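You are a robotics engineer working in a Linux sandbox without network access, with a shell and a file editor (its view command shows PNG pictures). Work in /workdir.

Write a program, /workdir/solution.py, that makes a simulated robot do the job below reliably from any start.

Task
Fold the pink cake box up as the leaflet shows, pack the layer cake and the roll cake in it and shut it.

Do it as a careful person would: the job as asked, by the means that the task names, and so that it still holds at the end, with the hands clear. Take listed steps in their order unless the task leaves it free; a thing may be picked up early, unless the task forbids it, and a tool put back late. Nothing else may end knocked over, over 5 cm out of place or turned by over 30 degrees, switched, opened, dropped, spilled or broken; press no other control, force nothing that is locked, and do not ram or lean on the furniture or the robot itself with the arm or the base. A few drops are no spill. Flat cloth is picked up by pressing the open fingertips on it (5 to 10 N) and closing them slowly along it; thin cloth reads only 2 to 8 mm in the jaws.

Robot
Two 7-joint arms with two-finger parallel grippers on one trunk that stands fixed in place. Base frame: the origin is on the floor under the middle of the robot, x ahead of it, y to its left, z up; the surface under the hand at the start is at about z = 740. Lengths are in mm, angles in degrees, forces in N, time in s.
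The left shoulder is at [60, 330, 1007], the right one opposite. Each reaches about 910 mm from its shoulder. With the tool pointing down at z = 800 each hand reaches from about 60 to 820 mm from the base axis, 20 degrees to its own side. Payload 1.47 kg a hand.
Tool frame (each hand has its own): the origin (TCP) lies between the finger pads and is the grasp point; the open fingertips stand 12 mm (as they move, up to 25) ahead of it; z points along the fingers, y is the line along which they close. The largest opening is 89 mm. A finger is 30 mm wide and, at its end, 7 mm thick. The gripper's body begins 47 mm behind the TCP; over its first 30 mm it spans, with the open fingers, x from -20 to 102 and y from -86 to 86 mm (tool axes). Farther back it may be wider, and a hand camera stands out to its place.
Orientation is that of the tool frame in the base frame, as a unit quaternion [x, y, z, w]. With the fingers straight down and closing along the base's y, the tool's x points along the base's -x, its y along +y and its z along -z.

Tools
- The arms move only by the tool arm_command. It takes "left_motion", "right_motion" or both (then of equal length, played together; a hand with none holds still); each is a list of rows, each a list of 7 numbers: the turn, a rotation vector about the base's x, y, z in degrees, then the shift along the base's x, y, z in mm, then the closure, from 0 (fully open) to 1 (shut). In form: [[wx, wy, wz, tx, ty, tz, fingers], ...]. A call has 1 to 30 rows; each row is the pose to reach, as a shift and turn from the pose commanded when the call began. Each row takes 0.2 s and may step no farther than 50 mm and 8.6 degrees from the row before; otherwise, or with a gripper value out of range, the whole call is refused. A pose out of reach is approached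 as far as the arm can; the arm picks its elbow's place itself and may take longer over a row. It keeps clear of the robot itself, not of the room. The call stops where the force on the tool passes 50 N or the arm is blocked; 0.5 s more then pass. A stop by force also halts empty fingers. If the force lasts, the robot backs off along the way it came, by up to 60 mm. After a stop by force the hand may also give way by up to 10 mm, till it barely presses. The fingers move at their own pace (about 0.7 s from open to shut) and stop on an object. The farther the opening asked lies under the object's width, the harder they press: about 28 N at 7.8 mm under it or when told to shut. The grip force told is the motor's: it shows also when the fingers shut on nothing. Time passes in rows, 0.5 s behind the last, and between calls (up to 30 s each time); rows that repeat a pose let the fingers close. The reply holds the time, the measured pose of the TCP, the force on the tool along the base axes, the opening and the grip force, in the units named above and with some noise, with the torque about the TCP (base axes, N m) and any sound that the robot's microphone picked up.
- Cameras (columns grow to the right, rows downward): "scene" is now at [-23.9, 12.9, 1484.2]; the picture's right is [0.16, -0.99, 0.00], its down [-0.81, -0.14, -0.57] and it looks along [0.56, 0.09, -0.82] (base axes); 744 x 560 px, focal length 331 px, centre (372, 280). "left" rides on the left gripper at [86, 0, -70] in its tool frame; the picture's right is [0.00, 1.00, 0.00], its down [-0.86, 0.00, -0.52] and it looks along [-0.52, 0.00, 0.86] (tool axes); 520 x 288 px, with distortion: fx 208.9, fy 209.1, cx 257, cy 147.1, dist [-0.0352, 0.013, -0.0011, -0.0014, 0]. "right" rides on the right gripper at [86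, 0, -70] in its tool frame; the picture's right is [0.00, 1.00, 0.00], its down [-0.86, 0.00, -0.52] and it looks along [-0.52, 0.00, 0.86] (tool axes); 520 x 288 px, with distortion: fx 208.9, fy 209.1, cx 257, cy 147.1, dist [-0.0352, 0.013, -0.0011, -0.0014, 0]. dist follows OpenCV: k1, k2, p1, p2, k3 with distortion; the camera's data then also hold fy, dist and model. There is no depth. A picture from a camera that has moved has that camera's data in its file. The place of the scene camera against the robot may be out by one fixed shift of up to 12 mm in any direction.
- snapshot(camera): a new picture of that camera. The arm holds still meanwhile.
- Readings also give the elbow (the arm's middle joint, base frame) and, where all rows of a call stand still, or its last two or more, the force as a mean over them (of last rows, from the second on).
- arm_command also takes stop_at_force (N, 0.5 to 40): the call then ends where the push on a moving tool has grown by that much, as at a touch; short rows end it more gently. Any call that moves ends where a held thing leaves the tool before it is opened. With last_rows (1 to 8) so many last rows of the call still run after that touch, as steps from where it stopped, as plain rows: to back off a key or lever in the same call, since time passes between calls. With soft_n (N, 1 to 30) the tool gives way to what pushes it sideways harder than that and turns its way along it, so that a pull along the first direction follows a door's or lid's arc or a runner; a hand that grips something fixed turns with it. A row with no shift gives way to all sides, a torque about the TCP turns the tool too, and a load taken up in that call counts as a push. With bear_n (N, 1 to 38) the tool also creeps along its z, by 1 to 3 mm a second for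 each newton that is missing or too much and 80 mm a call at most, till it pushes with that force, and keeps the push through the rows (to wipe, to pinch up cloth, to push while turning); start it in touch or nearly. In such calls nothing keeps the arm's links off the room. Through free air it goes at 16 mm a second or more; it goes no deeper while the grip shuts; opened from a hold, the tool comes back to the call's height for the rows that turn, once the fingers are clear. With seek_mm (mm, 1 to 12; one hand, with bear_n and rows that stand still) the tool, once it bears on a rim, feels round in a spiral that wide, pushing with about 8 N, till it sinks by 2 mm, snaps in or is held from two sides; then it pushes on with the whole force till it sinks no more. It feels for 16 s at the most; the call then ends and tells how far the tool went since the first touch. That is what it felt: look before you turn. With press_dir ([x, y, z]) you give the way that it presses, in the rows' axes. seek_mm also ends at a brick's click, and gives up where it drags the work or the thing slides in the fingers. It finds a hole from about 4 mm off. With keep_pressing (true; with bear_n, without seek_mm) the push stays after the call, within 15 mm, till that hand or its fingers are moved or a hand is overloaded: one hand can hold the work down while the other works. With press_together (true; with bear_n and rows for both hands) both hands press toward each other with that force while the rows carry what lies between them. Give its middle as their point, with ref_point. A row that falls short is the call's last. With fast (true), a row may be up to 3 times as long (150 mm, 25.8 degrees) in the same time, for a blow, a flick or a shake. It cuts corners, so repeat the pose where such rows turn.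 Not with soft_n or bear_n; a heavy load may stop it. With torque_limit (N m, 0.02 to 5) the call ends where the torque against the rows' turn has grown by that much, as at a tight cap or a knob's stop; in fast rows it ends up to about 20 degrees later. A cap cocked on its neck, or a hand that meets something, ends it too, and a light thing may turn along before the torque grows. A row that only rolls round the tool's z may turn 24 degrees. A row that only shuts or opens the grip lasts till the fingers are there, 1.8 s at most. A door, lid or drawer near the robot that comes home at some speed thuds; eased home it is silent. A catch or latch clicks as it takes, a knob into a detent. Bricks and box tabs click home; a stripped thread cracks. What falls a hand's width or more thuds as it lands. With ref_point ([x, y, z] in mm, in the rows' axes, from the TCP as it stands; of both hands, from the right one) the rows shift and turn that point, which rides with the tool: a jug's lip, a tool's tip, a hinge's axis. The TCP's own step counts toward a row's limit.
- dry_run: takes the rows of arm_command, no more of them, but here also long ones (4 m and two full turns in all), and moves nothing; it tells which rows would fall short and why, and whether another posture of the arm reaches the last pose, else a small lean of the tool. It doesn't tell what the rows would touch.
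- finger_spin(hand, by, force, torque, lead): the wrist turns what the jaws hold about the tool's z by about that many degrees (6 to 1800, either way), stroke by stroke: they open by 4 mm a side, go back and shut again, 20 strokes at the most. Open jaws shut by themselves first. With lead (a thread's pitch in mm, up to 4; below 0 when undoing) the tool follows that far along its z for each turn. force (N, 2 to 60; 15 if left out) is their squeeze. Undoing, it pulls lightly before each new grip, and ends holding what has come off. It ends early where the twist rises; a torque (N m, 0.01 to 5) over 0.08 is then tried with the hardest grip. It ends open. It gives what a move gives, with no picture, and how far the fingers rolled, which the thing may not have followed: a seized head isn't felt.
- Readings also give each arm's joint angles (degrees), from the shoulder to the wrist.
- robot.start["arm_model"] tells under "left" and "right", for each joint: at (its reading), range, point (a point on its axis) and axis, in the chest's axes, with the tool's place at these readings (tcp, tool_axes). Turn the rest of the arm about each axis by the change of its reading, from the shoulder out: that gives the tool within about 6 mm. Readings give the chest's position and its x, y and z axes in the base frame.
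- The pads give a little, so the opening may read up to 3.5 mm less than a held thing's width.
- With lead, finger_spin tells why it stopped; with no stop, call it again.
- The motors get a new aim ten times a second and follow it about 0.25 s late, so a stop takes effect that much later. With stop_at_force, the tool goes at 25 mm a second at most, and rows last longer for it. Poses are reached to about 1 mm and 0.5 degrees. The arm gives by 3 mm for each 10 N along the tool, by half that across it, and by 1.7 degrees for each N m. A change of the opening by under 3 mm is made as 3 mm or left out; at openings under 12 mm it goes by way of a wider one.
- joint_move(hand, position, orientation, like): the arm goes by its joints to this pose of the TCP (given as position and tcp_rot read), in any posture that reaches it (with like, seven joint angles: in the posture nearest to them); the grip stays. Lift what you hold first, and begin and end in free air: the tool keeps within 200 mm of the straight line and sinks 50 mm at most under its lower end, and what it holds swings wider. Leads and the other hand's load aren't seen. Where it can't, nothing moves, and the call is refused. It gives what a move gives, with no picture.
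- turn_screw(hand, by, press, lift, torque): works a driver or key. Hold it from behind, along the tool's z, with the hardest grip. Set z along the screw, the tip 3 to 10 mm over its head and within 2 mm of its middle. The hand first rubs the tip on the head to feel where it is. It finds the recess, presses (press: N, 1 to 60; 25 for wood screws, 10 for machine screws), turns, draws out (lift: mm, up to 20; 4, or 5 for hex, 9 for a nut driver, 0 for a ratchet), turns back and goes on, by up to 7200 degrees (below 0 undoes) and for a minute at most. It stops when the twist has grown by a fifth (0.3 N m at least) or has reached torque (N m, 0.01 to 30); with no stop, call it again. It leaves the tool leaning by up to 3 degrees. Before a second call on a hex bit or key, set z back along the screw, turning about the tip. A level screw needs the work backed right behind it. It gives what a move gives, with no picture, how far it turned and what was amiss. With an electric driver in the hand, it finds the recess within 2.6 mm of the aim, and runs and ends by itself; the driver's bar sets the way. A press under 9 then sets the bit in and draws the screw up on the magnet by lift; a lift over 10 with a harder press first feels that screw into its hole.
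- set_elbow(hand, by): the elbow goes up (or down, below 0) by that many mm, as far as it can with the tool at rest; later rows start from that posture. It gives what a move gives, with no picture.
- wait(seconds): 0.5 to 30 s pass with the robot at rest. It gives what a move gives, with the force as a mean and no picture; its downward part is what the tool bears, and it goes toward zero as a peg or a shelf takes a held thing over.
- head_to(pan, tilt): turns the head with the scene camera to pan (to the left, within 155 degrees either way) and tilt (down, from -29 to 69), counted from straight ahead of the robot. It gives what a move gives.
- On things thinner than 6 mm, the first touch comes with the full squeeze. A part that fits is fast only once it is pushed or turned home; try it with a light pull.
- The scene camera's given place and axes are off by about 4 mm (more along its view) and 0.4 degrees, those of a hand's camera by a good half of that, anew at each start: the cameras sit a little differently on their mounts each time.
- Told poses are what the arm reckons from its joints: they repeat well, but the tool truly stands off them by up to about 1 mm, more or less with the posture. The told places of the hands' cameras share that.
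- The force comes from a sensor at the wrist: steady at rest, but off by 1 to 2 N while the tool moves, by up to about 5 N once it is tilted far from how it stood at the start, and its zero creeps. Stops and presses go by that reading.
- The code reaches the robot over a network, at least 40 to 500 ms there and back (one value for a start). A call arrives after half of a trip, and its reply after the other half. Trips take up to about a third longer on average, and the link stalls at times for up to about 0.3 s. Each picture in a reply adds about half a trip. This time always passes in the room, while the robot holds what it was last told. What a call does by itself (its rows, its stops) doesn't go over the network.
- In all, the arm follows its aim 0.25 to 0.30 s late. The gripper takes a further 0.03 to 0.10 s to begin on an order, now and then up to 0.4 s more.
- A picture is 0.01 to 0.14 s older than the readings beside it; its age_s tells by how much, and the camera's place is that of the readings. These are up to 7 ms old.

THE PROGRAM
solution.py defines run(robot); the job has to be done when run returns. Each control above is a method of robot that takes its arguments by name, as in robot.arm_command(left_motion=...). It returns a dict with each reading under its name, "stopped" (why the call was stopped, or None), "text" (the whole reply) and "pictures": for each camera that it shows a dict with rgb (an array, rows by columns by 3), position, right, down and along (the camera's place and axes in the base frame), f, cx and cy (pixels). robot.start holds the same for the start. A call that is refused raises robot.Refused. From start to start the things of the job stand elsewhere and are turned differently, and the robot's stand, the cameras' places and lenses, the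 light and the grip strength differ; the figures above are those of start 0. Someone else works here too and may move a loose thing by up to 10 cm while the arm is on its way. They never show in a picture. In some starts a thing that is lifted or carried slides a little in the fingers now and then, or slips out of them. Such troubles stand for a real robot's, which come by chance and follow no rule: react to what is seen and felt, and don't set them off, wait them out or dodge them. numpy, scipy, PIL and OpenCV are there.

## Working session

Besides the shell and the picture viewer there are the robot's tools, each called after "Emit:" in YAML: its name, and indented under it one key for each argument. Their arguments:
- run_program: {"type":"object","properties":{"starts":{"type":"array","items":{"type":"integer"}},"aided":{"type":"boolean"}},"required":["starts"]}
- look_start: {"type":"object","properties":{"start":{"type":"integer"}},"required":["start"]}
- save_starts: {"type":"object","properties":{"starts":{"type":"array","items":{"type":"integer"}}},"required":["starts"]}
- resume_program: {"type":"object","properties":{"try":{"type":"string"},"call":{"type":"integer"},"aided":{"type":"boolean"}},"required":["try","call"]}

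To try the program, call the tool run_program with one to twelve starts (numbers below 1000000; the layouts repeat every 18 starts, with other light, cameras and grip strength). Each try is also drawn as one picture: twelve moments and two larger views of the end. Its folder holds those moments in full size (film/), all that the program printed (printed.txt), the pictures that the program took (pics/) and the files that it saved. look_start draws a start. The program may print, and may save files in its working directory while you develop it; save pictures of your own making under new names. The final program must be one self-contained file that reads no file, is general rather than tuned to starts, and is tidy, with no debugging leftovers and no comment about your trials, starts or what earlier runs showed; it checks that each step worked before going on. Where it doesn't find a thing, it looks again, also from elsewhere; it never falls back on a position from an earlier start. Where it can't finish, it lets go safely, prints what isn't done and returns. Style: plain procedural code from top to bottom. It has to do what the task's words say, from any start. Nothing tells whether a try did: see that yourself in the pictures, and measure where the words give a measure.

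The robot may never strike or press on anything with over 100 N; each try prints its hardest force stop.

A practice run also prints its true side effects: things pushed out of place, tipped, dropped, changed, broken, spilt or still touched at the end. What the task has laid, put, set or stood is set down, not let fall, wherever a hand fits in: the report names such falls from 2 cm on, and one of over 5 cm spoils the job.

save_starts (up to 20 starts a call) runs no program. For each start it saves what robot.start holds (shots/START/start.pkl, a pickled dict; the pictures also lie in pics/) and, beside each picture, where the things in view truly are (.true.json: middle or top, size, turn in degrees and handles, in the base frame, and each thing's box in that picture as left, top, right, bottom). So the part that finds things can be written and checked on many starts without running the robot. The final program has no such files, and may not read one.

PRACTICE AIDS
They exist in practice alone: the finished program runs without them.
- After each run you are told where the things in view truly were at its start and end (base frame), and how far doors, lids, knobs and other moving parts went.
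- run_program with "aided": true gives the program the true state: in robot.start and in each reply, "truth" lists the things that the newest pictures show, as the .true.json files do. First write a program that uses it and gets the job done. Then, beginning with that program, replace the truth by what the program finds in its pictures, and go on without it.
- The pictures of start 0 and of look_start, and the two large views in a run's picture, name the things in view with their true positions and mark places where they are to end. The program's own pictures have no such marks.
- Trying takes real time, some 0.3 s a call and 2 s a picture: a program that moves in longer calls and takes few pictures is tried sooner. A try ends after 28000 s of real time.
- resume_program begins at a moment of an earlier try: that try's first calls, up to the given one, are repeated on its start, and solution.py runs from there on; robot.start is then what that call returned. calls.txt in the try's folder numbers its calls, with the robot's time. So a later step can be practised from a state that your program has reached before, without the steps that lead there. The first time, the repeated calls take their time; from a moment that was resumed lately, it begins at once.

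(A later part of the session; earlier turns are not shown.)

```bash
cd /workdir; cat src/e_steps.py
```

```text
# ---------------------------------------------------------------- laying the blank out

def push_board(s, name, direction, distance):
    """Pushes a board along one of its axes with two fingertips."""
    board = state['boards'][name]
    half = np.abs(direction @ turn(board[3])[:, :2]) @ BOARD_SIZE / 2
    yaw = s * ((s * np.degrees(np.arctan2(direction[1], direction[0])) + 135) % 180 - 135)
    start = vec(*board[:2], 5) - direction * (half + 28)
    poses = [start + (0, 0, 110), start, start + direction * (12.5 + distance), start + direction * distance,
             start + direction * distance + (0, 0, 110)]
    goals = [waypoint(tip, down(yaw), 55, (0, 0, 0)) for tip in poses]
    play({s: goals[:1]})
    play({s: goals[1:]}, mm=10)


def uncover(name):
    """Pushes a board that lies on the blank off it, the shortest way, while the other hand holds the blank."""
    board, outline = state['boards'][name], placed(BLANK, state['pose'])
    s = 1 if board[1] > state['pose'][1] else -1
    directions = [turn(board[3] + quarter)[:, 0] for quarter in (0, 90, 180, 270)]
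    distance, direction = next((d, way) for d in range(4, 400, 4) for way in directions
                               if gap(outline, board + np.r_[way * d, 0], BOARD_SIZE) > 8)
    path(-s, [((0, -s * 20, 60), down(), 0)])
    press(-s, 0, -s * 20, down(), 0, 6)
    push_board(s, name, direction, distance)
    state['pushes'].append((s, name, direction, distance))
    shift(-s, vec(0, 0, 80))
    state['boards'][name] = find_cake(name)


def overhang(v):
    """How far the front wall juts over the table's edge, all across a finger at v."""
    return state['edge'] - placed(vec((-121.5, v - 8), (-121.5, v + 8)), state['pose'])[:, 0].max()


def lifting_place():
    """The v at which the front wall juts out best for a finger to get under it."""
    return min((-70, -55, -40, -25, 25, 40, 55, 70), key=lambda v: abs(overhang(v) - 24) + 0.05 * abs(abs(v) - 50))


def drag():
    """Strokes the blank toward the table's edge with light fingertips, of whose way it follows about half."""
    pose, way = state['pose'], np.clip(max(overhang(50), overhang(-50)) - 24, -70, 40)
    move = max((vec(way, aside, 0) for aside in range(-40, 41, 4)),
               key=lambda move: sum(min(room(pose + share * move), 10) for share in (0.2, 0.5, 1.2)) - 0.05 * abs(move[1]))
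    path(-1, [((70, 0, 60), down(), 89)])
    press(-1, 70, 0, down(), 89, 1.5)
    position, R, _ = state[-1]
    play({-1: [(position + 2 * move, R, 89)]}, mm=12)
    shift(-1, vec(0, 0, 50))


# ---------------------------------------------------------------- front and back

def raise_front():
    """Folds the overhanging front wall from below, far past upright because it springs back."""
    v = lifting_place()
    wrist_y = placed(vec(-270, v), state['pose'])[1]
    s, R = 1 if wrist_y < 0 else -1, down(0, 35, np.interp(wrist_y, (-190, -70, 70, 190), (-25, 0, 0, 25)))

    def under(angle, reach, depth=0):
        c, n = cos_sin(angle)
        return vec(-63.6 - reach * c, v, reach * n) + depth * R[:, 2] - 15.5 * R[:, 0], R
    path(-s, [((45, 0.6 * v, 60), lean(0, 10, -s * 10))])
    press(-s, 45, 0.6 * v, lean(0, 10, -s * 10), 0, 9)
    swing(s, waypoint((-150, v, 100), R))
    path(s, [under(0, 65, -30), under(0, 65, 18), under(0, 60, 18)], mm=20)
    path(s, [under(t, 59, 18) for t in range(5, 51, 5)] + [under(t, 43) for t in np.linspace(58, 148, 16)])
    call('wait', seconds=20)
    path(s, [under(110, 46), under(75, 50), ((-100, v, 80), R), ((-110, s * 110, 130), down())])
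    shift(-s, vec(0, 0, 100))


def front_pose(s, h, opening=0, u=-63.6):
    return vec(u, s * 35, h), down(-s * 90), opening


def pinch_front(s):
    path(s, [front_pose(s, 110, 49, -73), front_pose(s, 30, 49, -73)])
    path(s, [front_pose(s, 30, 27, -66), front_pose(s, 31)], hold=3)
    holds(s, 1, 3.5, 'the front wall')


def holds(s, least, most, what):
    if not least < reading(s, 'gripper_width') < most:
        raise RuntimeError('the %s hand does not hold %s' % (HAND[s], what))


def carry(s, pose):
    state['pose'] = pose
    path(s, [front_pose(s, 31.5)], mm=25, deg=5, hold=1, loaded=True)
    holds(s, 1, 3.5, 'the front wall')


def release_front(s):
    path(s, [front_pose(s, 30.5), front_pose(s, 31, 44, -66)], hold=2)
    path(s, [front_pose(s, 110, 44, -68)])


def move_box(pose):
    pinch_front(-1)
    carry(-1, pose)
    release_front(-1)


def behind_lid(s, angle, v=71):
    """Shut fingers reaching in from the side, under the tuck flap as lid and back wall turn up together."""
    c, n = cos_sin(angle)
    gap_under = 20 * abs(c) + 10 * n
    tip = vec(63.6 + 208 * c + gap_under * n, s * v, 208 * n - gap_under * c - np.interp(angle, (60, 100), (11, 0)))
    return tip, down(-s * np.interp(angle, (30, 70, 110, 150), (100, 90, 90, 110)), 50)


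def lift_lid(pose):
    """Tips the blank over the table's edge, so that the other hand gets under the lid and can bend it up."""
    def tipped(angle, opening=0, back=0):
        tip, R, _ = front_pose(-1, 31)
        return rot((0, -1, 0), angle) @ (tip - R[:, 2] * back), rot((0, -1, 0), angle) @ R, opening
    pinch_front(-1)
    carry(-1, pose)
    tip, R = vec(274, 58, 25), down(-102, 68)
    swing(1, waypoint(tip + (0, 60, 110), R))
    path(-1, [tipped(t) for t in (4, 8, 12, 15, 18)], hold=1, loaded=True)
    holds(-1, 1, 3.5, 'the front wall')
    path(1, [(tip + (10, 60, 50), R), (tip + (9, 45, 8), R), (tip, R)], mm=20)
    path(-1, [tipped(t) for t in (15, 13, 11.5)], hold=1)
    path(-1, [tipped(11.5, 36)], hold=2)
    path(-1, [tipped(11.5, 36, 60), ((10, -10, 85), lean(90, -20)), ((30, -10, 25), lean(90, -20))])
    path(-1, [((30, -10, -3), lean(90, -20))], mm=6)
    path(1, [behind_lid(1, t) for t in (*range(25, 97, 5), 85, 70, 55, 40, 28)]
         + [behind_lid(1, 28, 125), behind_lid(1, 50, 200)])
    shift(-1, vec(0, 0, 110))


def hold_side(s):
    """Presses a flat side wall onto the table with open fingers."""
    R = lean(s * 90, 0, s * 14)
    path(s, [((0, s * 205, 90), R, 89)])
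    press(s, 0, s * 188, R, 89, 4.5)


def raise_back():
    hold_side(-1)
    path(1, [behind_lid(1, 50, 200), behind_lid(1, 20, 130), behind_lid(1, 20)])
    path(1, [behind_lid(1, t) for t in range(25, 151, 5)])
    call('wait', seconds=25)
    path(1, [behind_lid(1, t) for t in (135, 120, 105, 90, 75, 62)] + [behind_lid(1, 62, 200)])
    shift(-1, vec(0, 0, 110))


def against(name, folds, u, v, R, half=(15.5, 10)):
    """Shut fingertips that touch the outside of a panel at this point of it."""
    point, axes = on_panel(name, folds, u, v)
    return point - axes[:, 2] * (1 + np.abs(axes[:, 2] @ R[:, :2]) @ half), R


def fold_ears(s):
    """Folds the ears of both walls right over, so that they spring back to a little inside the side's line."""
    def ear(wall, angle):
        name = '%s %s ear' % (HAND[s], wall)
        if wall == 'back':
            R, leaning, u = lean(s * 20, np.interp(angle, (0, 90), (-15, -30)), s * 52), (78, 86, 80, 70), 87.6
        else:
            R, leaning, u = lean(-s * 60, 0, s * 10), (78, 88, 84, 74), -87.6
        return against(name, {wall: np.interp(angle, (0, 30, 90, 160), leaning), name: angle}, u, s * 133.4, R)
    hold_side(-s)
    for wall, ways_in, ways_out in (('back', ((20, 70, 80), (20, 40, 28), (20, 0, 0)), ((-35, 0, 10), (-60, 20, 55))),
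                                    ('front', ((-20, 0, 75), (-20, 0, 0)), ((25, 0, 10), (25, 0, 60)))):
        tip, R = ear(wall, 0)
        path(s, [(tip + vec(*way) * (1, s, 1), R) for way in ways_in] + [ear(wall, t) for t in range(0, 171, 10)])
        call('wait', seconds=2)
        tip, R = ear(wall, 170)
        path(s, [(tip + vec(*way) * (1, s, 1), R) for way in ways_out])
    path(s, [((-60, s * 170, 110), R)])
    shift(-s, vec(0, 0, 110))


# ---------------------------------------------------------------- the side walls

def beside(s, corner, slant, opening=0):
    """Jaws across side s, slanting outward; corner is the (v, h) of the outer fingertip's pad."""
    c, n = cos_sin(slant)
    R = rot((-s, 0, 0), slant) @ lean(0, -np.interp(slant, (40, 65), (13, 0)))
    return vec(-32, s * (corner[0] - opening / 2 * c), corner[1] + opening / 2 * n), R, opening


def tipped_up(v, h, tilt):
    """Where a point gets to when the box is tipped about its far bottom edge."""
    c, n = cos_sin(tilt)
    return vec(-95.8 + (v + 95.8) * c - h * n, (v + 95.8) * n + h * c)


def under_side(s, v, h, tilt):
    return beside(s, tipped_up(v, h, tilt) + 7 * vec(*cos_sin(70)) * (1, -1), 70)


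def rolling(s, angle):
    """One finger stays outside the wall while the other takes the inner wall over its top.

    It pushes close to the two creases at first, so that the outer one of them gives way before the inner one.
    """
    reach = np.interp(angle, (50, 90, 115, 140, 155), (22, 17, 17, 36, 48))
    c, n = cos_sin(angle)
    inner = vec(np.interp(angle, (0, 90, 180), (96.8, 93, 90)) - reach * n, np.interp(angle, (0, 90, 180), (59, 60, 59)) + reach * c)
    outer = vec(97.5, min(46, inner[1]))
    across = inner - outer
    return beside(s, outer, np.degrees(np.arctan2(across[1], -across[0])), np.linalg.norm(across))


def roll_inner_wall(s):
    """Rolls the raised wall's inner half over the ears and seats its tabs. True if it then stands firm."""
    path(s, [beside(s, (98, 46), 80, opening) for opening in (0, 17, 34, 34)])
    path(s, [rolling(s, t) for t in range(15, 146, 5)])
    call('wait', seconds=10)
    path(s, [rolling(s, t) for t in (150, 155, 160)])
    path(s, [beside(s, (93.5, 13), 0)], hold=4)
    path(s, [beside(s, (98, 14), 0, 10)], hold=5)
    # A lighter grip that slides down the wall takes the tabs into their slots.
    path(s, [beside(s, (101.5, 26), 0, 16)], hold=2)
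    path(s, [beside(s, (94.5, 26), 0, 2)], hold=4)
    path(s, [beside(s, (94.5, 11), 0, 2)], mm=1.5)
    path(s, [beside(s, (98, 12), 0, 10)], hold=4)
    path(s, [beside(s, (105, 16), 0, 24)], hold=3)
    path(s, [beside(s, (105, 72), 0, 24), beside(s, (93, 72), 0)], hold=2)
    unloaded = reading(s, 'force')[2]
    path(s, [beside(s, (93, 64), 0), beside(s, (93, 57.5), 0)], mm=4, hold=8)
    firm = reading(s, 'force')[2] > unloaded + 5
    path(s, [beside(s, (93, 110), 0), beside(s, (200, 130), 0)])
    return firm


def fold_side(s):
    """Raises a side wall and rolls it over the ears.

    The other hand holds the far side, by its ears or by its finished wall, and tips the box
    so that the fingers get under the flat wall.
    """
    walled, side = -s in state['walled'], HAND[s]

    def clamp(h, opening=0, tilt=0, v=93.4):
        v, h = tipped_up(-v, h + (22.2 if walled else 2.2), tilt)
        return vec(4, s * v, h), rot((s, 0, 0), tilt) @ lean(s * 180, -8), opening

    def outside(angle, reach, tilt=0):
        c, n = cos_sin(angle)
        return under_side(s, 95.8 + reach * c + n, 1 + reach * n - c, tilt)
    tip, R, opening = clamp(4, 36, v=94)
    way_in = [(tip + (-70, -s * 20, 120), down(s * 90), opening)] + [
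        (tip + offset, R, opening) for offset in ((-40, 0, 100), (-8, 0, 60), (0, 0, 4))]
    aside = ((0, s * 230, 165), down(-s * 45, 30))
    path(-s, way_in)
    if not walled:
        path(-s, [(tip - (0, 0, 4), R, opening)], mm=3)
        path(s, [aside, behind_lid(s, 58, 200)] + [behind_lid(s, t) for t in (58, 65, 75, 83, 87)])
    path(-s, [clamp(1.5, 26), clamp(2.5, 16), clamp(3)], hold=3)
    holds(-s, *((5, 8) if walled else (1, 3.5)), 'the far side')
    if not walled:
        path(s, [behind_lid(s, 80), behind_lid(s, 70), behind_lid(s, 70, 200), aside])

    path(s, [beside(s, (250, 120), 50), under_side(s, 240, -18, 12)])
    path(-s, [clamp(3.5, 0, 12)], mm=10, deg=3, hold=1, loaded=True)
    path(s, [under_side(s, v, h, 12) for v, h in ((203, -14), (200, 0), (192, 24), (176, 42), (155, 48))], mm=15)
    stages = ((45, 62, 9), (55, 52, 5), (65, 48, 2), (72, 47, 0), (80, 47, 0), (90, 47, 0))
    play({-s: [waypoint(*clamp(3.5 if tilt else 2.5, 0, tilt)) for _, _, tilt in stages],
          s: [waypoint(*outside(*stage)) for stage in stages]}, mm=6, deg=2)
    state['folds'].update({side + ' outer': 50, side + ' top': 40, side + ' inner': 55})
    for again in (False, True, True):
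        if again:
            path(s, [beside(s, (200, 90), 50)] + [outside(t, 47) for t in (25, 45, 60, 72, 80, 90)], mm=15)
        if roll_inner_wall(s):
            state['walled'].add(s)
            break
    path(-s, [clamp(8, 40, v=94)], hold=2)
    path(-s, way_in[2::-1])


# ---------------------------------------------------------------- the lid's flaps

def fold_tuck():
    """Creases the tuck flap only a little past square: its spring is what keeps the lid shut."""
    def grip(angle, opening=0, out=0):
        point, axes = on_panel('tuck', {'back': 90, 'tuck': angle}, 272.7, -66)
        z = unit(vec(0, 1, 0) - 0.2 * axes[:, 0])
        x = unit(z * (axes[:, 0] @ z) - axes[:, 0])
        return point - z * out, np.column_stack([x, np.cross(z, x), z]), opening
    pinch_front(1)
    path(-1, [((20, -220, 220), lean(0, 0, -70), 44), grip(0, 44, 130), grip(0, 44, 60), grip(0, 44)])
    path(-1, [grip(0)], hold=3)
    holds(-1, 1, 3.5, 'the tuck flap')
    path(-1, [grip(t) for t in (*range(5, 101, 5), *range(95, 59, -5))])
    path(-1, [grip(60, 36)], hold=2)
    path(-1, [grip(60, 36, 110), ((40, -220, 190), lean(0, 0, -60))])
    release_front(1)


def fold_wing(s):
    """Folds a wing of the lid right over, so that it springs back to square."""
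    name = HAND[s] + ' wing'

    def wing(angle):
        folds = {'back': np.interp(angle, (60, 160), (90, 86.5)), 'lid': np.interp(angle, (0, 20, 90, 160), (0, 8, 0, -6)), name: angle}
        R = lean(s * 20, np.interp(angle, (0, 90), (0, -30)), s * 52)
        return against(name, folds, 163, s * np.interp(angle, (90, 125), (119.5, 126)), R)
    pinch_front(-s)
    tip, R = wing(0)
    path(s, [(tip + (20, s * 80, 40), R), (tip + (20, 0, 0), R)] + [wing(t) for t in np.linspace(0, 164, 18)])
    call('wait', seconds=10)
    tip, R = wing(164)
    path(s, [(tip + (-35, 0, 0), R), (tip + (-65, s * 15, 5), R), ((-30, s * 200, 140), R)])
    release_front(-s)


# ---------------------------------------------------------------- the cakes

SQUEEZE = {'layer cake': 9.4, 'roll cake': 4.4}
GRIP_NEEDED = {'layer cake': 2.5, 'roll cake': 1.0}
TIPS_ABOVE_FOOT = {'layer cake': 6, 'roll cake': 11}


def squeeze(s, name):
    """Grips the cake between the open fingers, no harder than it needs; a slack grip is taken anew."""
    position, R, _ = state[s]
    for closer in (0, 0, 0, 1, 1, 2, 3, 5, 7):
        play({s: [(position, R, 47)]}, hold=2)
        play({s: [(position, R, CAKE_SIZE[1] - SQUEEZE[name] - closer)]}, hold=6)
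        force = grip_force(s)
        if force > GRIP_NEEDED[name]:
            if force < 0.3 * (CAKE_SIZE[1] - reading(s, 'gripper_width')):
                print('The %s has given in the grip and may keep a dent.' % name)
            return
    raise RuntimeError('the fingers do not feel the ' + name)


def grasp(s, name, place):
    """Comes down on a cake, looking again on the way, and grips it."""
    def over(height, opening):
        return waypoint((*place[:2], height), down(s * ((s * place[3] + 135) % 180 - 135)), opening, (0, 0, 0))
    height = 135
    for _ in range(6):
        play({s: [over(height, 70)]}, hold=2)
        seen = cake_in(photograph(HAND[s]), name, place, (130, 130), 3)
        if seen is None:
            raise RuntimeError('the hand camera does not show the ' + name)
        steady, place = np.linalg.norm(seen[:2] - place[:2]) < 7, seen
        if steady and height == 66:
            break
        height = 66 if steady or height == 135 else 135
    else:
        raise RuntimeError('the %s does not stay in place' % name)
    play({s: [over(56, 64)]})
    play({s: [over(20, 64), over(3, 64)]}, mm=6, stop_at_force=2.5)
    if tips_height(s) > BOARD_HEIGHT + 12:
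        raise RuntimeError('the fingers came down on top of the ' + name)
    foot = BOARD_HEIGHT if tips_height(s) > 6 else 0
    play({s: [over(foot + TIPS_ABOVE_FOOT[name], 47)]})
    squeeze(s, name)


def held_cake(s, name, view):
    """How far the held cake lies off the fingers' middle along the tool's x, and how far it looks turned."""
    position, R = measured(s)
    guess = vec(*position[:2], TABLE + tips_height(s) - TIPS_ABOVE_FOOT[name], np.degrees(np.arctan2(R[1, 0], R[0, 0])))
    seen = cake_in(view, name, guess, (40, 40))
    return (0, 0) if seen is None else ((seen[:3] - position) @ R[:, 0], (seen[3] - guess[3] + 90) % 180 - 90)


def stow(s, name, u):
    """Lifts the cake round the lid's wing, allows for any sliding in the fingers, lowers it and lets go."""
    R, floor = down(-s * 90), 2.5 + TIPS_ABOVE_FOOT[name]

    def carry_by(*stops, **options):
        return path(s, [((u, v, floor + up), R, state[s][2]) for u, v, up in stops], loaded=True, **options)
    first_offset = held_cake(s, name, photograph(HAND[s]))[0]
    shift(s, vec(0, 0, 30), mm=10, loaded=True)
    u_now, v_now = in_box_frame(measured(s)[0])
    carry_by((u_now, s * max(abs(v_now), 215), 40), (-60, s * 215, 40), mm=25, deg=7, hold=1)
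    view = photograph('scene')
    pose, _, filled = box_in(view, {})
    if filled < BOX_SEEN:
        raise RuntimeError('the box is not to be seen')
    state['pose'], v = pose, s * (held_cake(s, name, photograph(HAND[s]))[0] - first_offset)
    # The roll's light grip may let it pivot; seen from the head it then looks turned.
    droops = name == 'roll cake' and abs(held_cake(s, name, view)[1]) > 7
    if droops or abs(v) > 30 or not holds_cake(s):
        raise RuntimeError('the %s has slipped in the fingers' % name)
    carry_by((-66, s * 200, 82), (-66, v, 82), (-26, v, 80), (-22, v, 64), mm=22, hold=1)
    carry_by((u - 2, v, 40), (u, v, 20), (u, v, 0), mm=15, stop_at_force=5)
    if tips_height(s) > floor + 10:
        raise RuntimeError('something is in the way of the ' + name)
    shift(s, vec(0, 0, 0), 44, hold=3)
    path(s, [((u, v, 46), R, 44)], mm=12)
    path(s, [((-24, v, 70), R, 44), ((-66, v, 100), R), ((-66, s * 150, 130), R)])


def pack(name, u):
    """Sets a cake down across the box, or else beside it."""
    place = find_cake(name)
    s = 1 if place[1] > state['pose'][1] else -1
    grasp(s, name, place)
    opening = state[s][2]
    try:
        stow(s, name, u)
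    except RuntimeError:
        if holds_cake(s):
            u_now, v_now = in_box_frame(measured(s)[0])
            way_out = ((u_now - 6, v_now), (-66, v_now), (-66, s * 215)) if abs(v_now) < 200 else ()
            path(s, [((*stop, 96), down(-s * 90), opening) for stop in way_out], mm=22, loaded=True)
            shift(s, vec(0, 0, TIPS_ABOVE_FOOT[name] - tips_height(s)), opening, mm=10, stop_at_force=5)
        raise


def push_cake_back(name):
    """Pushes a cake to the back of the box, where the lid leaves the hand no room to set it down.

    The left fingers feel their way down past the front wall, and the right hand bears on a side wall while they push.
    """
    v, R = in_box_frame(state['packed'][name])[1], down(90)
    path(1, [((-66, 150, 120), R), ((-66, v, 100), R), ((-42, v, 70), R), ((-42, v, 52), R)], mm=25)
    if all(path(1, [((u, v, 47), R), ((u, v, 27), R)], stop_at_force=4) for u in range(-50, -37, 3)):
        raise RuntimeError('there is no room for the fingers before the ' + name)
    path(-1, [beside(-1, (200, 130), 50), beside(-1, (85, 76), 62)])
    if not path(-1, [beside(-1, (85, 52), 62)], stop_at_force=3):
        raise RuntimeError('the side wall was not felt')
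    shift(-1, vec(0, 0, -3.5))
    path(1, [((-34, v, 27), R), ((14, v, 24), lean(90, -14)), ((4, v, 27), lean(90, -14))], mm=8)
    path(1, [((-24, v, 70), R), ((-66, v, 100), R), ((-66, 150, 130), R)])
    path(-1, [beside(-1, (90, 80), 62), beside(-1, (200, 130), 50)])


# ---------------------------------------------------------------- shutting

def tuck_in(s):
    """One hand swings the tuck flap in past the front wall while the other rolls the lid down."""
    R = lean(-s * 90, -55)

    def on_tuck(lid, tuck, reach=36):
        return against('tuck', {'back': 90, 'lid': lid, 'tuck': tuck}, 245.7 + reach, 0, R, (15.5, 7))

    def on_lid(lid, back=0):
        """The fingers stand behind the hinge and stop the box from sliding; their knuckle holds the lid."""
        c, n = cos_sin(lid - 32)
        return vec(64.6 + back + 18 * n + 11 * c, 0, 59.5 - 18 * c + 11 * n), lean(s * 90, 32 - lid)
    swing(s, waypoint((-140, 0, 230), R))
    path(s, [((-140, 0, 70), R), ((-110, 0, 40), R), ((-73, 0, 32), R)], mm=30)
    path(-s, [((130, -s * 190, 110), down(s * 90)), ((130, -s * 120, 50), down(s * 90)), on_lid(32, 54)])
    path(-s, [on_lid(t) for t in (32, 40, 46, 51)], mm=8, deg=3)
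    path(s, [((-135, 0, 60), R), ((-135, 0, 160), R), on_tuck(55, 0)])
    path(s, [on_tuck(55, t) for t in range(20, 115, 4)], mm=4)
    stages = ((60, 114), (64, 114), (68, 112, 30), (72, 104, 22), (76, 60, 22))
    play({-s: [waypoint(*on_lid(stage[0])) for stage in stages], s: [waypoint(*on_tuck(*stage)) for stage in stages]}, mm=3, deg=1.5)
    path(s, [((-135, 0, 60), R)])
    path(-s, [on_lid(84)], deg=2)
    shift(-s, vec(0, 0, 50))
    path(-s, [((60, -s * 60, 170), down(s * 90))])
    path(s, [((-140, 0, 230), R)])
    swing(s, park_pose(s))


def shut_lid():
    """Tucks the flap in unless it is in, then holds the lid home for a while so that its crease sets."""
    s = 1 if state['pose'][1] < 0 else -1
    if not folded('lid', 66):
        tuck_in(s)
    path(-s, [((-45, 0, 150), down(s * 90)), ((-45, 0, 85), down(s * 90))])
    path(-s, [((-45, 0, 56), down(s * 90))], mm=3, stop_at_force=10)
    call('wait', seconds=10)
    shift(-s, vec(0, 0, 110))
```

```bash
cd /workdir; cat src/dev.py; for s in 319 320 322; do echo "== $s"; ls runs/145_start$s; cat runs/145_start$s/printed.txt | tail -20; done
```

```text
# ---- practice overlay
import json, pickle, builtins, time
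np.set_printoptions(precision=1, suppress=True, linewidth=200)
LOG = []
def print(*a, **k):
    text = ' '.join(map(str, a))
    open('dev.txt', 'a').write(text + '\n')
    if LOUD or text.startswith(('Trouble', 'Not', 'The', 'FAIL', 'done')): builtins.print(text[:170])
LOUD = False
NAMES = {'front wall': 'front', 'back wall': 'back', 'lid': 'lid', 'tuck flap': 'tuck'}
for _s in ('left', 'right'):
    NAMES.update({_s + ' ' + a: _s + ' ' + b for a, b in (('front ear', 'front ear'), ('back ear', 'back ear'), ('lid wing', 'wing'), ('outer wall', 'outer'), ('wall top', 'top'), ('inner wall', 'inner'))})
TRUE = {'folds': {}}
def short(k): return ''.join(w[0] for w in k.split()).upper() if ' ' in k else k
_call = call
TIGHT = {}
def call(control, **a):
    r = _call(control, **a)
    for s, h in HAND.items():
        q = vec(*r[h + '_joint angles']); m = np.minimum(q - JOINT_RANGE[0], JOINT_RANGE[1] - q)
        if m.min() < TIGHT.get(s, (99,))[0]: TIGHT[s] = (m.min(), int(m.argmin()) + 1, q.round().astype(int).tolist())
    if r.get('stopped') and 'as much as' not in r['stopped']: print('   [stop]', state['task'], r['stopped'][:110])
    if 'short' in r['text']: print('   [short]', state['task'], control, [re.findall(r'[^\n]*short[^\n]*', r['text'])[0][:230]], [np.round(r[h + '_position']).tolist() for h in HAND.values() if h + '_motion' in a])
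    return r
class Spy:
    def __init__(self, robot): self.robot = robot
    def __getattr__(self, k): return getattr(self.robot, k)
    def snapshot(self, **a):
        r = self.robot.snapshot(**a)
        t = r.get('truth') or []
        t = t.get('things', t) if isinstance(t, dict) else t
        T = {x['name'].replace('pink cake box ', ''): x for x in t}
        TRUE['folds'] = {NAMES[k]: v['now'] for k, v in T.items() if k in NAMES}
        if 'pink cake box' in T:
            b = T['pink cake box']; TRUE['pose'] = vec(*b['centre'][:2], (b['yaw'] + 270) % 360 - 180); TRUE['tilt'] = b['tilt']
        for k in CAKE_HEIGHT:
            if k in T: TRUE[k] = vec(*T[k]['centre'][:2], T[k]['foot_top_z'][0], T[k]['yaw'])
        LOG.append(pickle.loads(pickle.dumps(dict(task=state['task'], camera=a['camera'], true=TRUE, time=state['reading']['time_s'], state={k: v for k, v in state.items() if k not in ('robot', 'reading')}))))
        pickle.dump(LOG, open('log.pkl', 'wb'))
        return r
_run = run
def run(robot): _run(Spy(robot))
_look = look
def look(expected=(), **k):
    _look(expected, **k)
    LOG[-1]['expected'] = dict(expected); LOG[-1]['after'] = dict(pose=state['pose'].copy(), folds=dict(state['folds'])); pickle.dump(LOG, open('log.pkl', 'wb'))
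    if 'pose' in TRUE:
        print('%4d' % state['reading']['time_s'], state['task'][:18], TRUE['pose'], 'err', state['pose'] - TRUE['pose'], ' '.join('%s=%.0f/%.0f' % (short(n), TRUE['folds'].get(n, np.nan), state['folds'][n]) for n in dict(expected)))
        if USE_TRUTH and 'edge' in state: state['pose'] = TRUE['pose'].copy(); state['folds'].update({**dict(expected), **TRUE['folds']})
    else: print('%4d' % state['reading']['time_s'], state['task'][:18], state['pose'], ' '.join('%s=%.0f' % (short(n), state['folds'][n]) for n in dict(expected)))
_survey = survey
def survey():
    _survey(); print('     survey', state['pose'] - TRUE.get('pose', 0), 'edge %.1f' % state['edge'], 'corr', state['correction'])
_cake_in = cake_in
def cake_in(view, name, *a):
    p = _cake_in(view, name, *a)
    if name in TRUE:
        e = None if p is None else p - TRUE[name]
        if e is not None: e[3] = (e[3] + 90) % 180 - 90
        print('     ', LOG[-1]['camera'], name[:5], TRUE[name], 'err', e)
    return p
_ears = ears_folded
def ears_folded(s):
    ok = _ears(s); print('      front ear by hand %.0f' % state['folds'][HAND[s] + ' front ear']); return ok

_gf = grip_force
def grip_force(s):
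    f = _gf(s); print('        F %.1f at %.1f/%.1f' % (f, reading(s, 'gripper_width'), state[s][2])); return f
_grasp = grasp
def grasp(s, name, place):
    f = reading(s, 'gripper_force'); _grasp(s, name, place); print('      grip %.1f at %.1f/%.1f tips %.1f (shut %.0f)' % (reading(s, 'gripper_force'), reading(s, 'gripper_width'), state[s][2], tips_height(s), f))

def resume(robot, run_name, time_s, openings=(0, 0)):
    L = pickle.load(open('/workdir/runs/%s/log.pkl' % run_name, 'rb'))
    l = [l for l in L if l['time'] <= time_s + 0.5][-1]
    state.clear(); state.update(l['state']); state.update(robot=Spy(robot), reading=robot.start)
    for s, o in zip(HAND, openings): state[s] = (*measured(s), o)
def trace(pictures=()):
    global call
    inner = call
    def call(control, **a):
        r = inner(control, **a); out = '%5.1f %s' % (r['time_s'], control[:3])
        for s, h in HAND.items():
            p, R = measured(s); B = turn(state['pose'][2]); w = r[h + '_gripper_width']
            tip = (p + R[:, 2] * tip_ahead(w) - (*state['pose'][:2], TABLE)) @ B
            if h + '_motion' in a or control != 'arm_command':
                e = ''
                if h + '_motion' in a:
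                    m = a[h + '_motion'][-1]; e = 'e%s r%.1f' % ((p - state[s][0] - m[3:6]).round(1), np.degrees(np.linalg.norm(rotation_between(Rotation.from_rotvec(np.radians(m[:3])).as_matrix() @ state[s][1], R))))
                out += ' | %s %s w%.1f %s q%s' % (h[0], tip.round(), w, e, np.round(r[h + '_joint angles']).astype(int).tolist())
            out += ' F%s%s' % (h[0], np.round(r[h + '_force']).astype(int).tolist())
        t = r.get('truth') or []; t = t.get('things', t) if isinstance(t, dict) else t
        print(out, ' '.join('%s=%.0f' % (short(NAMES[x['name'][14:]]), x['now']) for x in t if x['name'][14:] in NAMES and NAMES[x['name'][14:]] in pictures))
        return r
def angles(names=None):
    t = state['reading'].get('truth') or []; t = t.get('things', t) if isinstance(t, dict) else t
    d = {NAMES[x['name'][14:]]: x['now'] for x in t if x['name'][14:] in NAMES}
    b = [x for x in t if x['name'] == 'pink cake box']
    return ' '.join('%s=%.1f' % (short(k), d[k]) for k in sorted(d) if names is None or k in names) + (' box%s t%s' % (b[0]['centre'], b[0]['tilt']) if b else '')
def step(s, pose, names=None, **k):
    path(s, [pose], **k); p, R = measured(s)
    print(np.round(pose[0][1:]), 'o%.0f/%.1f' % (pose[2] if len(pose) > 2 else 0, reading(s, 'gripper_width')), 'e', (p - state[s][0])[1:], 'F', np.round(reading(s, 'force')), angles(names))

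def say(w, s=1, names=None):
    print('      ', w, 'w %.1f' % reading(s, 'gripper_width'), np.round(reading(s, 'force')), angles(names or [HAND[s] + k for k in (' top', ' inner', ' back ear', ' front ear', ' outer')] + ['front']))
_ls = lid_shut
def lid_shut():
    ok = _ls(); t = LOG[-2]['true']['folds']; print('   side view: lid %.1f' % state['folds']['lid'], ok, 'true', t.get('lid'), t.get('tuck'), t.get('front')); return ok

_resync = resync
def resync(s):
    import sys
    if sys._getframe(1).f_code.co_name == 'park': print('          drift', HAND[s], measured(s)[0] - state[s][0])
    _resync(s)
_park = park
def park(*sides):
    _park(*sides)
    for s in sides:
        q = vec(*reading(s, 'joint angles')); d = q - posture(s, *measured(s)); t = TIGHT.pop(s, (99,))
        if np.abs(d).max() > 30 or t[0] < 12: print('          post', HAND[s], q.round().astype(int).tolist(), 'off %.0f' % np.abs(d).max(), 'tight %.0f j%d %s' % t if t[0] < 12 else '')
_roll = roll_inner_wall
def roll_inner_wall(s):
    ok = _roll(s); print('      firm', ok, angles([HAND[s] + k for k in (' top', ' inner', ' outer')])); return ok
_tuck_in = tuck_in
def tuck_in(s):
    global play
    inner = play
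    def play(paths, **k):
        r = inner(paths, **k)
        if k.get('mm') in (3, 4): print('      tuck', np.round(reading(s, 'force')), angles(['lid', 'tuck', 'front']))
        return r
    try: _tuck_in(s)
    finally: play = inner
_dev_run = run
def run(robot):
    _dev_run(robot)
    print('done', *('%s %s' % (n[:5], np.r_[(TRUE[n][:2] - TRUE['pose'][:2]) @ turn(TRUE['pose'][2])[:2, :2], (TRUE[n][3] - TRUE['pose'][2]) % 180 - 90]) for n in CAKE_HEIGHT if n in TRUE))
    stand_aside(); call('head_to', pan=150, tilt=-20); photograph('scene'); photograph('left'); photograph('right')
== 319
calls.txt
dev.txt
film
film.png
log.pkl
pics
printed.txt
solution.py
The box is folded, packed and shut.
done layer [36.5 14.3  0. ] roll  [-21.9  -3.8   0. ]
== 320
calls.txt
dev.txt
film
film.png
log.pkl
pics
printed.txt
solution.py
Trouble while trying to pack the layer cake: stopped in row 16 (left hand): the held thing left the tool; the commanded pose is now the measured one
The layer cake has given in the grip and may keep a dent.
The box is folded, packed and shut.
done layer [41.9  3.5  3. ] roll  [-19.1   1.3   1. ]
== 322
calls.txt
dev.txt
film
film.png
log.pkl
pics
printed.txt
solution.py
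Trouble while trying to pack the layer cake: stopped in row 15 (left hand): the held thing left the tool; the commanded pose is now the measured one
The box is folded, packed and shut.
done layer [40.8  7.4 -3. ] roll  [-21.2   5.3  -3. ]
```

```bash
cd /workdir; cat src/b_arm.py; cat src/f_run.py
```

```text
# ---------------------------------------------------------------- the arms

JOINT_POINTS = vec((0, 0, 0), (0, 0, 0), (0, 0, 293), (52.5, 0, 293), (-25, 0, 635.5), (-25, 0, 635.5), (-101, 0, 732.5))
JOINT_RANGE = vec((-172, -113, -172, 0, -172, -92, -172), (172, 115, 172, 178, 172, 175, 172))


def call(control, **arguments):
    state['reading'] = getattr(state['robot'], control)(**arguments)
    return state['reading']


def reading(s, name):
    return state['reading'][HAND[s] + '_' + name]


def measured(s):
    return vec(*reading(s, 'position')), Rotation.from_quat(reading(s, 'tcp_rot')).as_matrix()


def resync(s):
    state[s] = (*measured(s), state[s][2])


def tip_ahead(opening):
    """How far the fingertips stand ahead of the TCP."""
    return np.sqrt(55 ** 2 - (opening / 2 - 9) ** 2) - 29.84


def tips_height(s):
    return measured(s)[0][2] - tip_ahead(reading(s, 'gripper_width')) - TABLE


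def grip_force(s):
    return np.mean([call('wait', seconds=0.5)[HAND[s] + '_gripper_force'] for _ in range(3)])


def holds_cake(s):
    return reading(s, 'gripper_width') > 20 and grip_force(s) > 0.6


def down(yaw=0, pitch=0, roll=0):
    """Tool pointing down with its x toward yaw, then pitched and rolled about its own axes."""
    return turn(yaw) @ np.diag((1., -1, -1)) @ rot((0, 1, 0), pitch) @ rot((1, 0, 0), roll)


def lean(yaw, toward_u=0, toward_v=0):
    """Tool pointing down with its x toward yaw, its body leaning by these angles."""
    slope = np.tan(np.radians((toward_u, toward_v)))
    tilt = np.degrees(np.arctan(np.hypot(*slope)))
    return rot((-slope[1], slope[0], 0), tilt) @ down(yaw) if tilt else down(yaw)


def waypoint(tip, R, opening=0, pose=None):
    """TCP pose that brings the middle of the fingertips to a place in the box frame."""
    x, y, yaw = state['pose'] if pose is None else pose
    R = turn(yaw) @ R
    return vec(x, y, TABLE) + turn(yaw) @ vec(*tip) - R[:, 2] * tip_ahead(opening), R, opening


def rotation_between(first, second):
    return Rotation.from_matrix(second @ first.T).as_rotvec()


def rows_through(paths, mm, deg):
    """Cuts the hands' paths into rows of at most mm and deg, in step with each other."""
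    rows, last = [], {s: state[s] for s in paths}
    for goals in zip(*paths.values()):
        goals = dict(zip(paths, goals))
        turns = {s: rotation_between(last[s][1], goals[s][1]) for s in paths}
        count = int(np.ceil(max(max(np.linalg.norm(goals[s][0] - last[s][0]) / mm,
                                    np.degrees(np.linalg.norm(turns[s])) / deg, 0.5) for s in paths) - 1e-6))
        for t in np.arange(1, count + 1) / count:
            rows.append({s: (last[s][0] + t * (goals[s][0] - last[s][0]),
                             Rotation.from_rotvec(t * turns[s]).as_matrix() @ last[s][1], goals[s][2]) for s in paths})
        last = goals
    return rows


def play(paths, mm=40, deg=8, hold=0, loaded=False, **options):
    """Moves the hands along {side: TCP waypoints}. True if a touch ended the move."""
    rows = rows_through(paths, mm, deg)
    rows += rows[-1:] * hold
    while rows:
        part, rows = rows[:30], rows[30:]
        motions = {HAND[s] + '_motion': [
            [*np.degrees(rotation_between(state[s][1], row[s][1])).tolist(),
             *(row[s][0] - state[s][0]).tolist(), float(1 - row[s][2] / 89)] for row in part] for s in paths}
        stopped = call('arm_command', **motions, **options)['stopped']
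        state.update(part[-1])
        if not stopped and all(np.linalg.norm(measured(s)[0] - state[s][0]) < 12 for s in paths):
            continue
        for s in paths:
            resync(s)
        if stopped and 'as much as was asked' in stopped:
            return True
        if 'left the tool' not in (stopped or '') or (loaded and not any(map(holds_cake, paths))):
            raise RuntimeError(stopped or 'a hand fell short of its pose')
        # Fingers that slide off a flap, or a soft grip that wavers, also count as a thing leaving the tool: carry on.
        rest = part[int(re.search(r'row (\d+)', stopped).group(1)) - 1:] + rows
        rows = rows_through({s: [row[s] for row in rest] for s in paths}, mm, deg)
    return False


def path(s, poses, **options):
    """Moves one hand along (fingertips, tool axes[, opening]) poses in the box frame."""
    return play({s: [waypoint(*pose) for pose in poses]}, **options)


def shift(s, offset, opening=None, **options):
    position, R = measured(s)
    return play({s: [(position + offset, R, state[s][2] if opening is None else opening)]}, **options)


def forward(s, angles):
    """The TCP's pose and the joints' points and axes for these joint angles."""
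    R, t, points, axes = np.eye(3), vec(60, 330 * s, 1007), [], []
    for i, point in enumerate(JOINT_POINTS):
        axis = vec(0, 1, 0) if i % 2 else vec(0, 0, -s)
        points.append(R @ point + t)
        axes.append(R @ axis)
        step = rot(axis, angles[i])
        t, R = R @ (point - step @ point) + t, R @ step
    return R @ vec(-101, 0, 882.3) + t, R @ np.diag((-1., -1, 1)), np.array(points), np.array(axes)


def posture(s, position, R):
    """Elbow-up joint angles for a pose, as far from the twisting joints' limits as can be."""
    found = []
    for wrist in (0, 110, -110):
        angles = vec(-s * np.degrees(np.arctan2(position[1] - 330 * s, position[0] - 60)), 10, 0, 110, 0, 60, wrist)
        for n in range(80):
            tcp, axes_now, points, axes = forward(s, angles)
            error = np.r_[(position - tcp) / 300, rotation_between(axes_now, R)]
            J = np.vstack([np.cross(axes, tcp - points).T / 300, axes.T])
            inverse = J.T @ np.linalg.inv(J @ J.T + 1e-3 * np.eye(6))
            relax = -np.radians(angles) * vec(0, 0, 0.2, 0, 0.06, 0, 0.02) * (n < 70)
            step = inverse @ (error - J @ relax) + relax
            angles = np.clip(angles + np.degrees(step / max(1, np.abs(step).max() / 0.4)), *JOINT_RANGE)
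        found.append((3e4 * np.linalg.norm(error) + np.abs(angles) @ vec(0, 0, 1, 0, 0.5, 0, 0.3), angles.tolist()))
    return min(found)[1]


def swing(s, goal):
    """Goes through free air by the joints, which also brings the arm into a good posture."""
    position, R, _ = goal
    call('joint_move', hand=HAND[s], position=position.tolist(),
         orientation=Rotation.from_matrix(R).as_quat().tolist(), like=posture(s, position, R))
    resync(s)


def park_pose(s):
    x, y, _ = state['pose']
    return waypoint((max(x - 20, 310), y + s * 250, 170), down(), 0, (0, 0, 0))


def aside_pose(s):
    return vec(310, s * 440, 1000), down(), 0


def park(*sides):
    """Takes the hands up beside the box. An arm that has wound itself up is set right farther out."""
    play({s: [park_pose(s)] for s in sides})
    for s in sides:
        if np.linalg.norm(measured(s)[0] - state[s][0]) > 2:
            resync(s)  # After a touch the commanded pose is only known to within the arm's give.
        if np.abs(vec(*reading(s, 'joint angles')) - posture(s, *measured(s))).max() > 70:
            play({s: [aside_pose(s)]})
            swing(s, aside_pose(s))
            play({s: [park_pose(s)]})


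def stand_aside():
    """Takes both hands out of the scene camera's view of the table."""
    for s in HAND:
        if np.linalg.norm(measured(s)[0] - aside_pose(s)[0]) > 10:
            swing(s, aside_pose(s))


def press(s, u, v, R, opening, depth):
    """Feels for the card from above and then bears on it by sinking that much deeper."""
    path(s, [((u, v, 14), R, opening)])
    if not path(s, [((u, v, -6), R, opening)], stop_at_force=3):
        raise RuntimeError('nothing was felt under the fingertips')
    shift(s, vec(0, 0, -depth), mm=5)


def retreat():
    """Lets go of whatever the hands hold and takes them out of the way."""
    def back_off(s):
        resync(s)
        if state[s][0][2] < TABLE + 200:
            if reading(s, 'gripper_width') > 0.8:
                shift(s, vec(0, 0, 0), max(45, min(state[s][2] + 12, 89)), hold=4)
            shift(s, -60 * measured(s)[1][:, 2], mm=20)
            shift(s, vec(0, 0, max(0, TABLE + 240 - measured(s)[0][2])))
        shift(s, vec(0, 0, 0), 0)

    for move in (back_off, lambda s: swing(s, aside_pose(s))):
        for s in sorted(HAND, key=lambda s: -s * measured(s)[0][1]):
            try:
                move(s)
            except (RuntimeError, state['robot'].Refused) as trouble:
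                print('The', HAND[s], 'hand could not move away freely:', trouble)


# ---------------------------------------------------------------- the job

def attempt(what, step, arguments, done, expected=(), tries=3):
    """Does a step, looks at the box and does the step again until done() holds."""
    state['task'] = what
    for _ in range(tries):
        try:
            step(*arguments)
            park(*HAND)
        except (RuntimeError, state['robot'].Refused) as trouble:
            print('Trouble while trying to %s: %s' % (what, trouble))
            retreat()
        look(expected)
        if done():
            return
    raise RuntimeError('it did not work in %d tries' % tries)


def folded(name, least, most=180):
    return least <= state['folds'].get(name, 0) <= most


def near(pose, mm, degrees):
    return bool(np.all(np.abs(state['pose'] - pose) <= (*np.broadcast_to(mm, 2), degrees)))


def juts_out():
    return 17 < overhang(lifting_place()) < max(32, state['edge'] - 215)


def ears_folded(s):
    """Seen from the robot the front ear lies before other card, so the hand's camera checks that it doesn't stick out."""
    front, back = HAND[s] + ' front ear', HAND[s] + ' back ear'
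    state['folds'][front] = 0
    sticks_out = box_in(photograph(HAND[s]), {front: 92}, 16, 0)[1][front] < 42
    state['folds'][front] = 0 if sticks_out else 92
    return not sticks_out and folded(back, 70, 125)


def lay_out():
    """Finds everything, frees the blank and drags it until its front wall overhangs the table."""
    call('head_to', pan=0, tilt=57)
    stand_aside()
    look(span=280, swing_by=90)
    attempt('measure the blank', survey, (), lambda: 'edge' in state)
    state['boards'] = {name: find_cake(name) for name in CAKE_HEIGHT}
    for name in CAKE_HEIGHT:
        def clear():
            return gap(placed(BLANK, state['pose']), state['boards'][name], BOARD_SIZE) > -4
        if not clear():
            attempt('push the board off the blank', uncover, (name,), clear)
    if not juts_out():
        attempt('drag the blank to the edge', drag, (), juts_out, tries=10)


def fold_box():
    attempt('raise the front wall', raise_front, (), lambda: folded('front', 60, 110), {'front': 83})
    pose = roomy_pose([state['edge'] + 2], 0, 90, hands=area(232, 365, 0, 262))
    attempt('lift the lid', lift_lid, (pose,), lambda: folded('back', 22), {'back': 34, 'lid': 0})
    pose = roomy_pose(np.maximum(state['edge'] + 72, np.arange(360, 421, 10)), 0, 12, area(-65, 65, -216, 216),
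                      np.vstack([area(-124, 120, -312, 312), area(-92, 72, -396, 396), area(232, 300, 50, 200)]))
    attempt('move the box off the edge', move_box, (pose,), lambda: near(pose, 20, 5), {'back': 34})
    attempt('raise the back wall', raise_back, (), lambda: folded('back', 72, 100), {'back': 81, 'lid': 0})
    for s, side in HAND.items():
        ears = {side + ' front ear': 92, side + ' back ear': 90}
        attempt('fold the %s ears' % side, fold_ears, (s,), lambda: ears_folded(s),
                {**ears, 'back': 75, 'front': 68})
    attempt('straighten the front wall', move_box, (pose,), lambda: near(pose, 20, 5), {'front': 87, 'back': 75})
    for s, side in HAND.items():
        wall = {side + ' outer': 90, side + ' top': 90, side + ' inner': 90, side + ' front ear': 90, side + ' back ear': 90}
        attempt('fold the %s wall' % side, fold_side, (s,),
                lambda: s in state['walled'] and folded(side + ' outer', 80), {**wall, 'back': 89})
    pose = roomy_pose([max(state['edge'] + 115, 450)], 0, 60, area(-65, 80, -140, 140), area(-130, 120, -200, 200))
    attempt('move the box back', move_box, (pose,), lambda: near(pose, 20, 5), {'back': 89})
    attempt('fold the tuck flap', fold_tuck, (), lambda: folded('tuck', 30), {'tuck': 49, 'back': 87, 'lid': 0})
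    for s, side in HAND.items():
        attempt('fold the %s wing' % side, fold_wing, (s,), lambda: folded(side + ' wing', 87),
                {side + ' wing': 90, 'back': 84, 'lid': -2})


def packed(name, least_u, most_u):
    """Whether the cake lies across the box, with its middle within these bounds."""
    x, y, yaw = state['pose']
    seen = cake_in(photograph('scene'), name, vec(x, y, TABLE + 2, yaw + 90), (64, 40))
    if seen is None:
        return False
    state['packed'][name] = seen
    u, v = in_box_frame(seen)
    return least_u < u < most_u and abs(v) < 26 and abs((seen[3] - yaw) % 180 - 90) < 20


def lid_shut():
    """Seen from above a lid that stands ajar looks shut, so a hand's camera checks from the side."""
    path(1, [((-22, 230, 50), lean(0, 0, 55))], hold=2)
    view = photograph('left')
    view['card'] += 0.25  # The near wall lies in the hand's shade.
    park(1)

    def folds(lid):
        return {**state['folds'], 'lid': lid, 'tuck': np.interp(lid, (62, 72), (55, 90))}
    fits = [fit(view, 'card', lambda numbers: box_faces(numbers[:3], folds(numbers[3])), (*state['pose'], lid),
                (4, 4, 1, 6), vec(2, 2, 2, 0.5)) for lid in (90, 75, 50, 20)]
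    numbers, _, filled = max(fits, key=lambda found: found[1])
    state['folds'] = folds(numbers[3])
    look()
    return filled > BOX_SEEN and folded('lid', 85)


def pack_and_shut():
    for s, name, direction, distance in state['pushes'][::-1]:
        if distance > 25:
            attempt('push the board back', push_board, (s, name, -direction, distance), lambda: True)
    attempt('pack the layer cake', pack, ('layer cake', -10), lambda: packed('layer cake', -45, 52), tries=5)
    attempt('push the layer cake back', push_cake_back, ('layer cake',), lambda: packed('layer cake', 34, 52))
    attempt('pack the roll cake', pack, ('roll cake', -19), lambda: packed('roll cake', -45, 5), tries=5)
    attempt('shut the lid', shut_lid, (), lid_shut, {'lid': 85, 'tuck': 90, 'back': 90}, tries=5)


def run(robot):
    state.clear()
    state.update(robot=robot, reading=robot.start, task='find the things', pose=vec(480, 0, 0), folds={},
                 correction=np.zeros(4), pushes=[], walled=set(), woods={}, packed={})
    for s in HAND:
        state[s] = (*measured(s), 89)
    try:
        lay_out()
        fold_box()
        pack_and_shut()
        print('The box is folded, packed and shut.')
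    except (RuntimeError, robot.Refused) as trouble:
        print('Not done: could not %s (%s); the steps after it are left undone.' % (state['task'], trouble))
        retreat()
```

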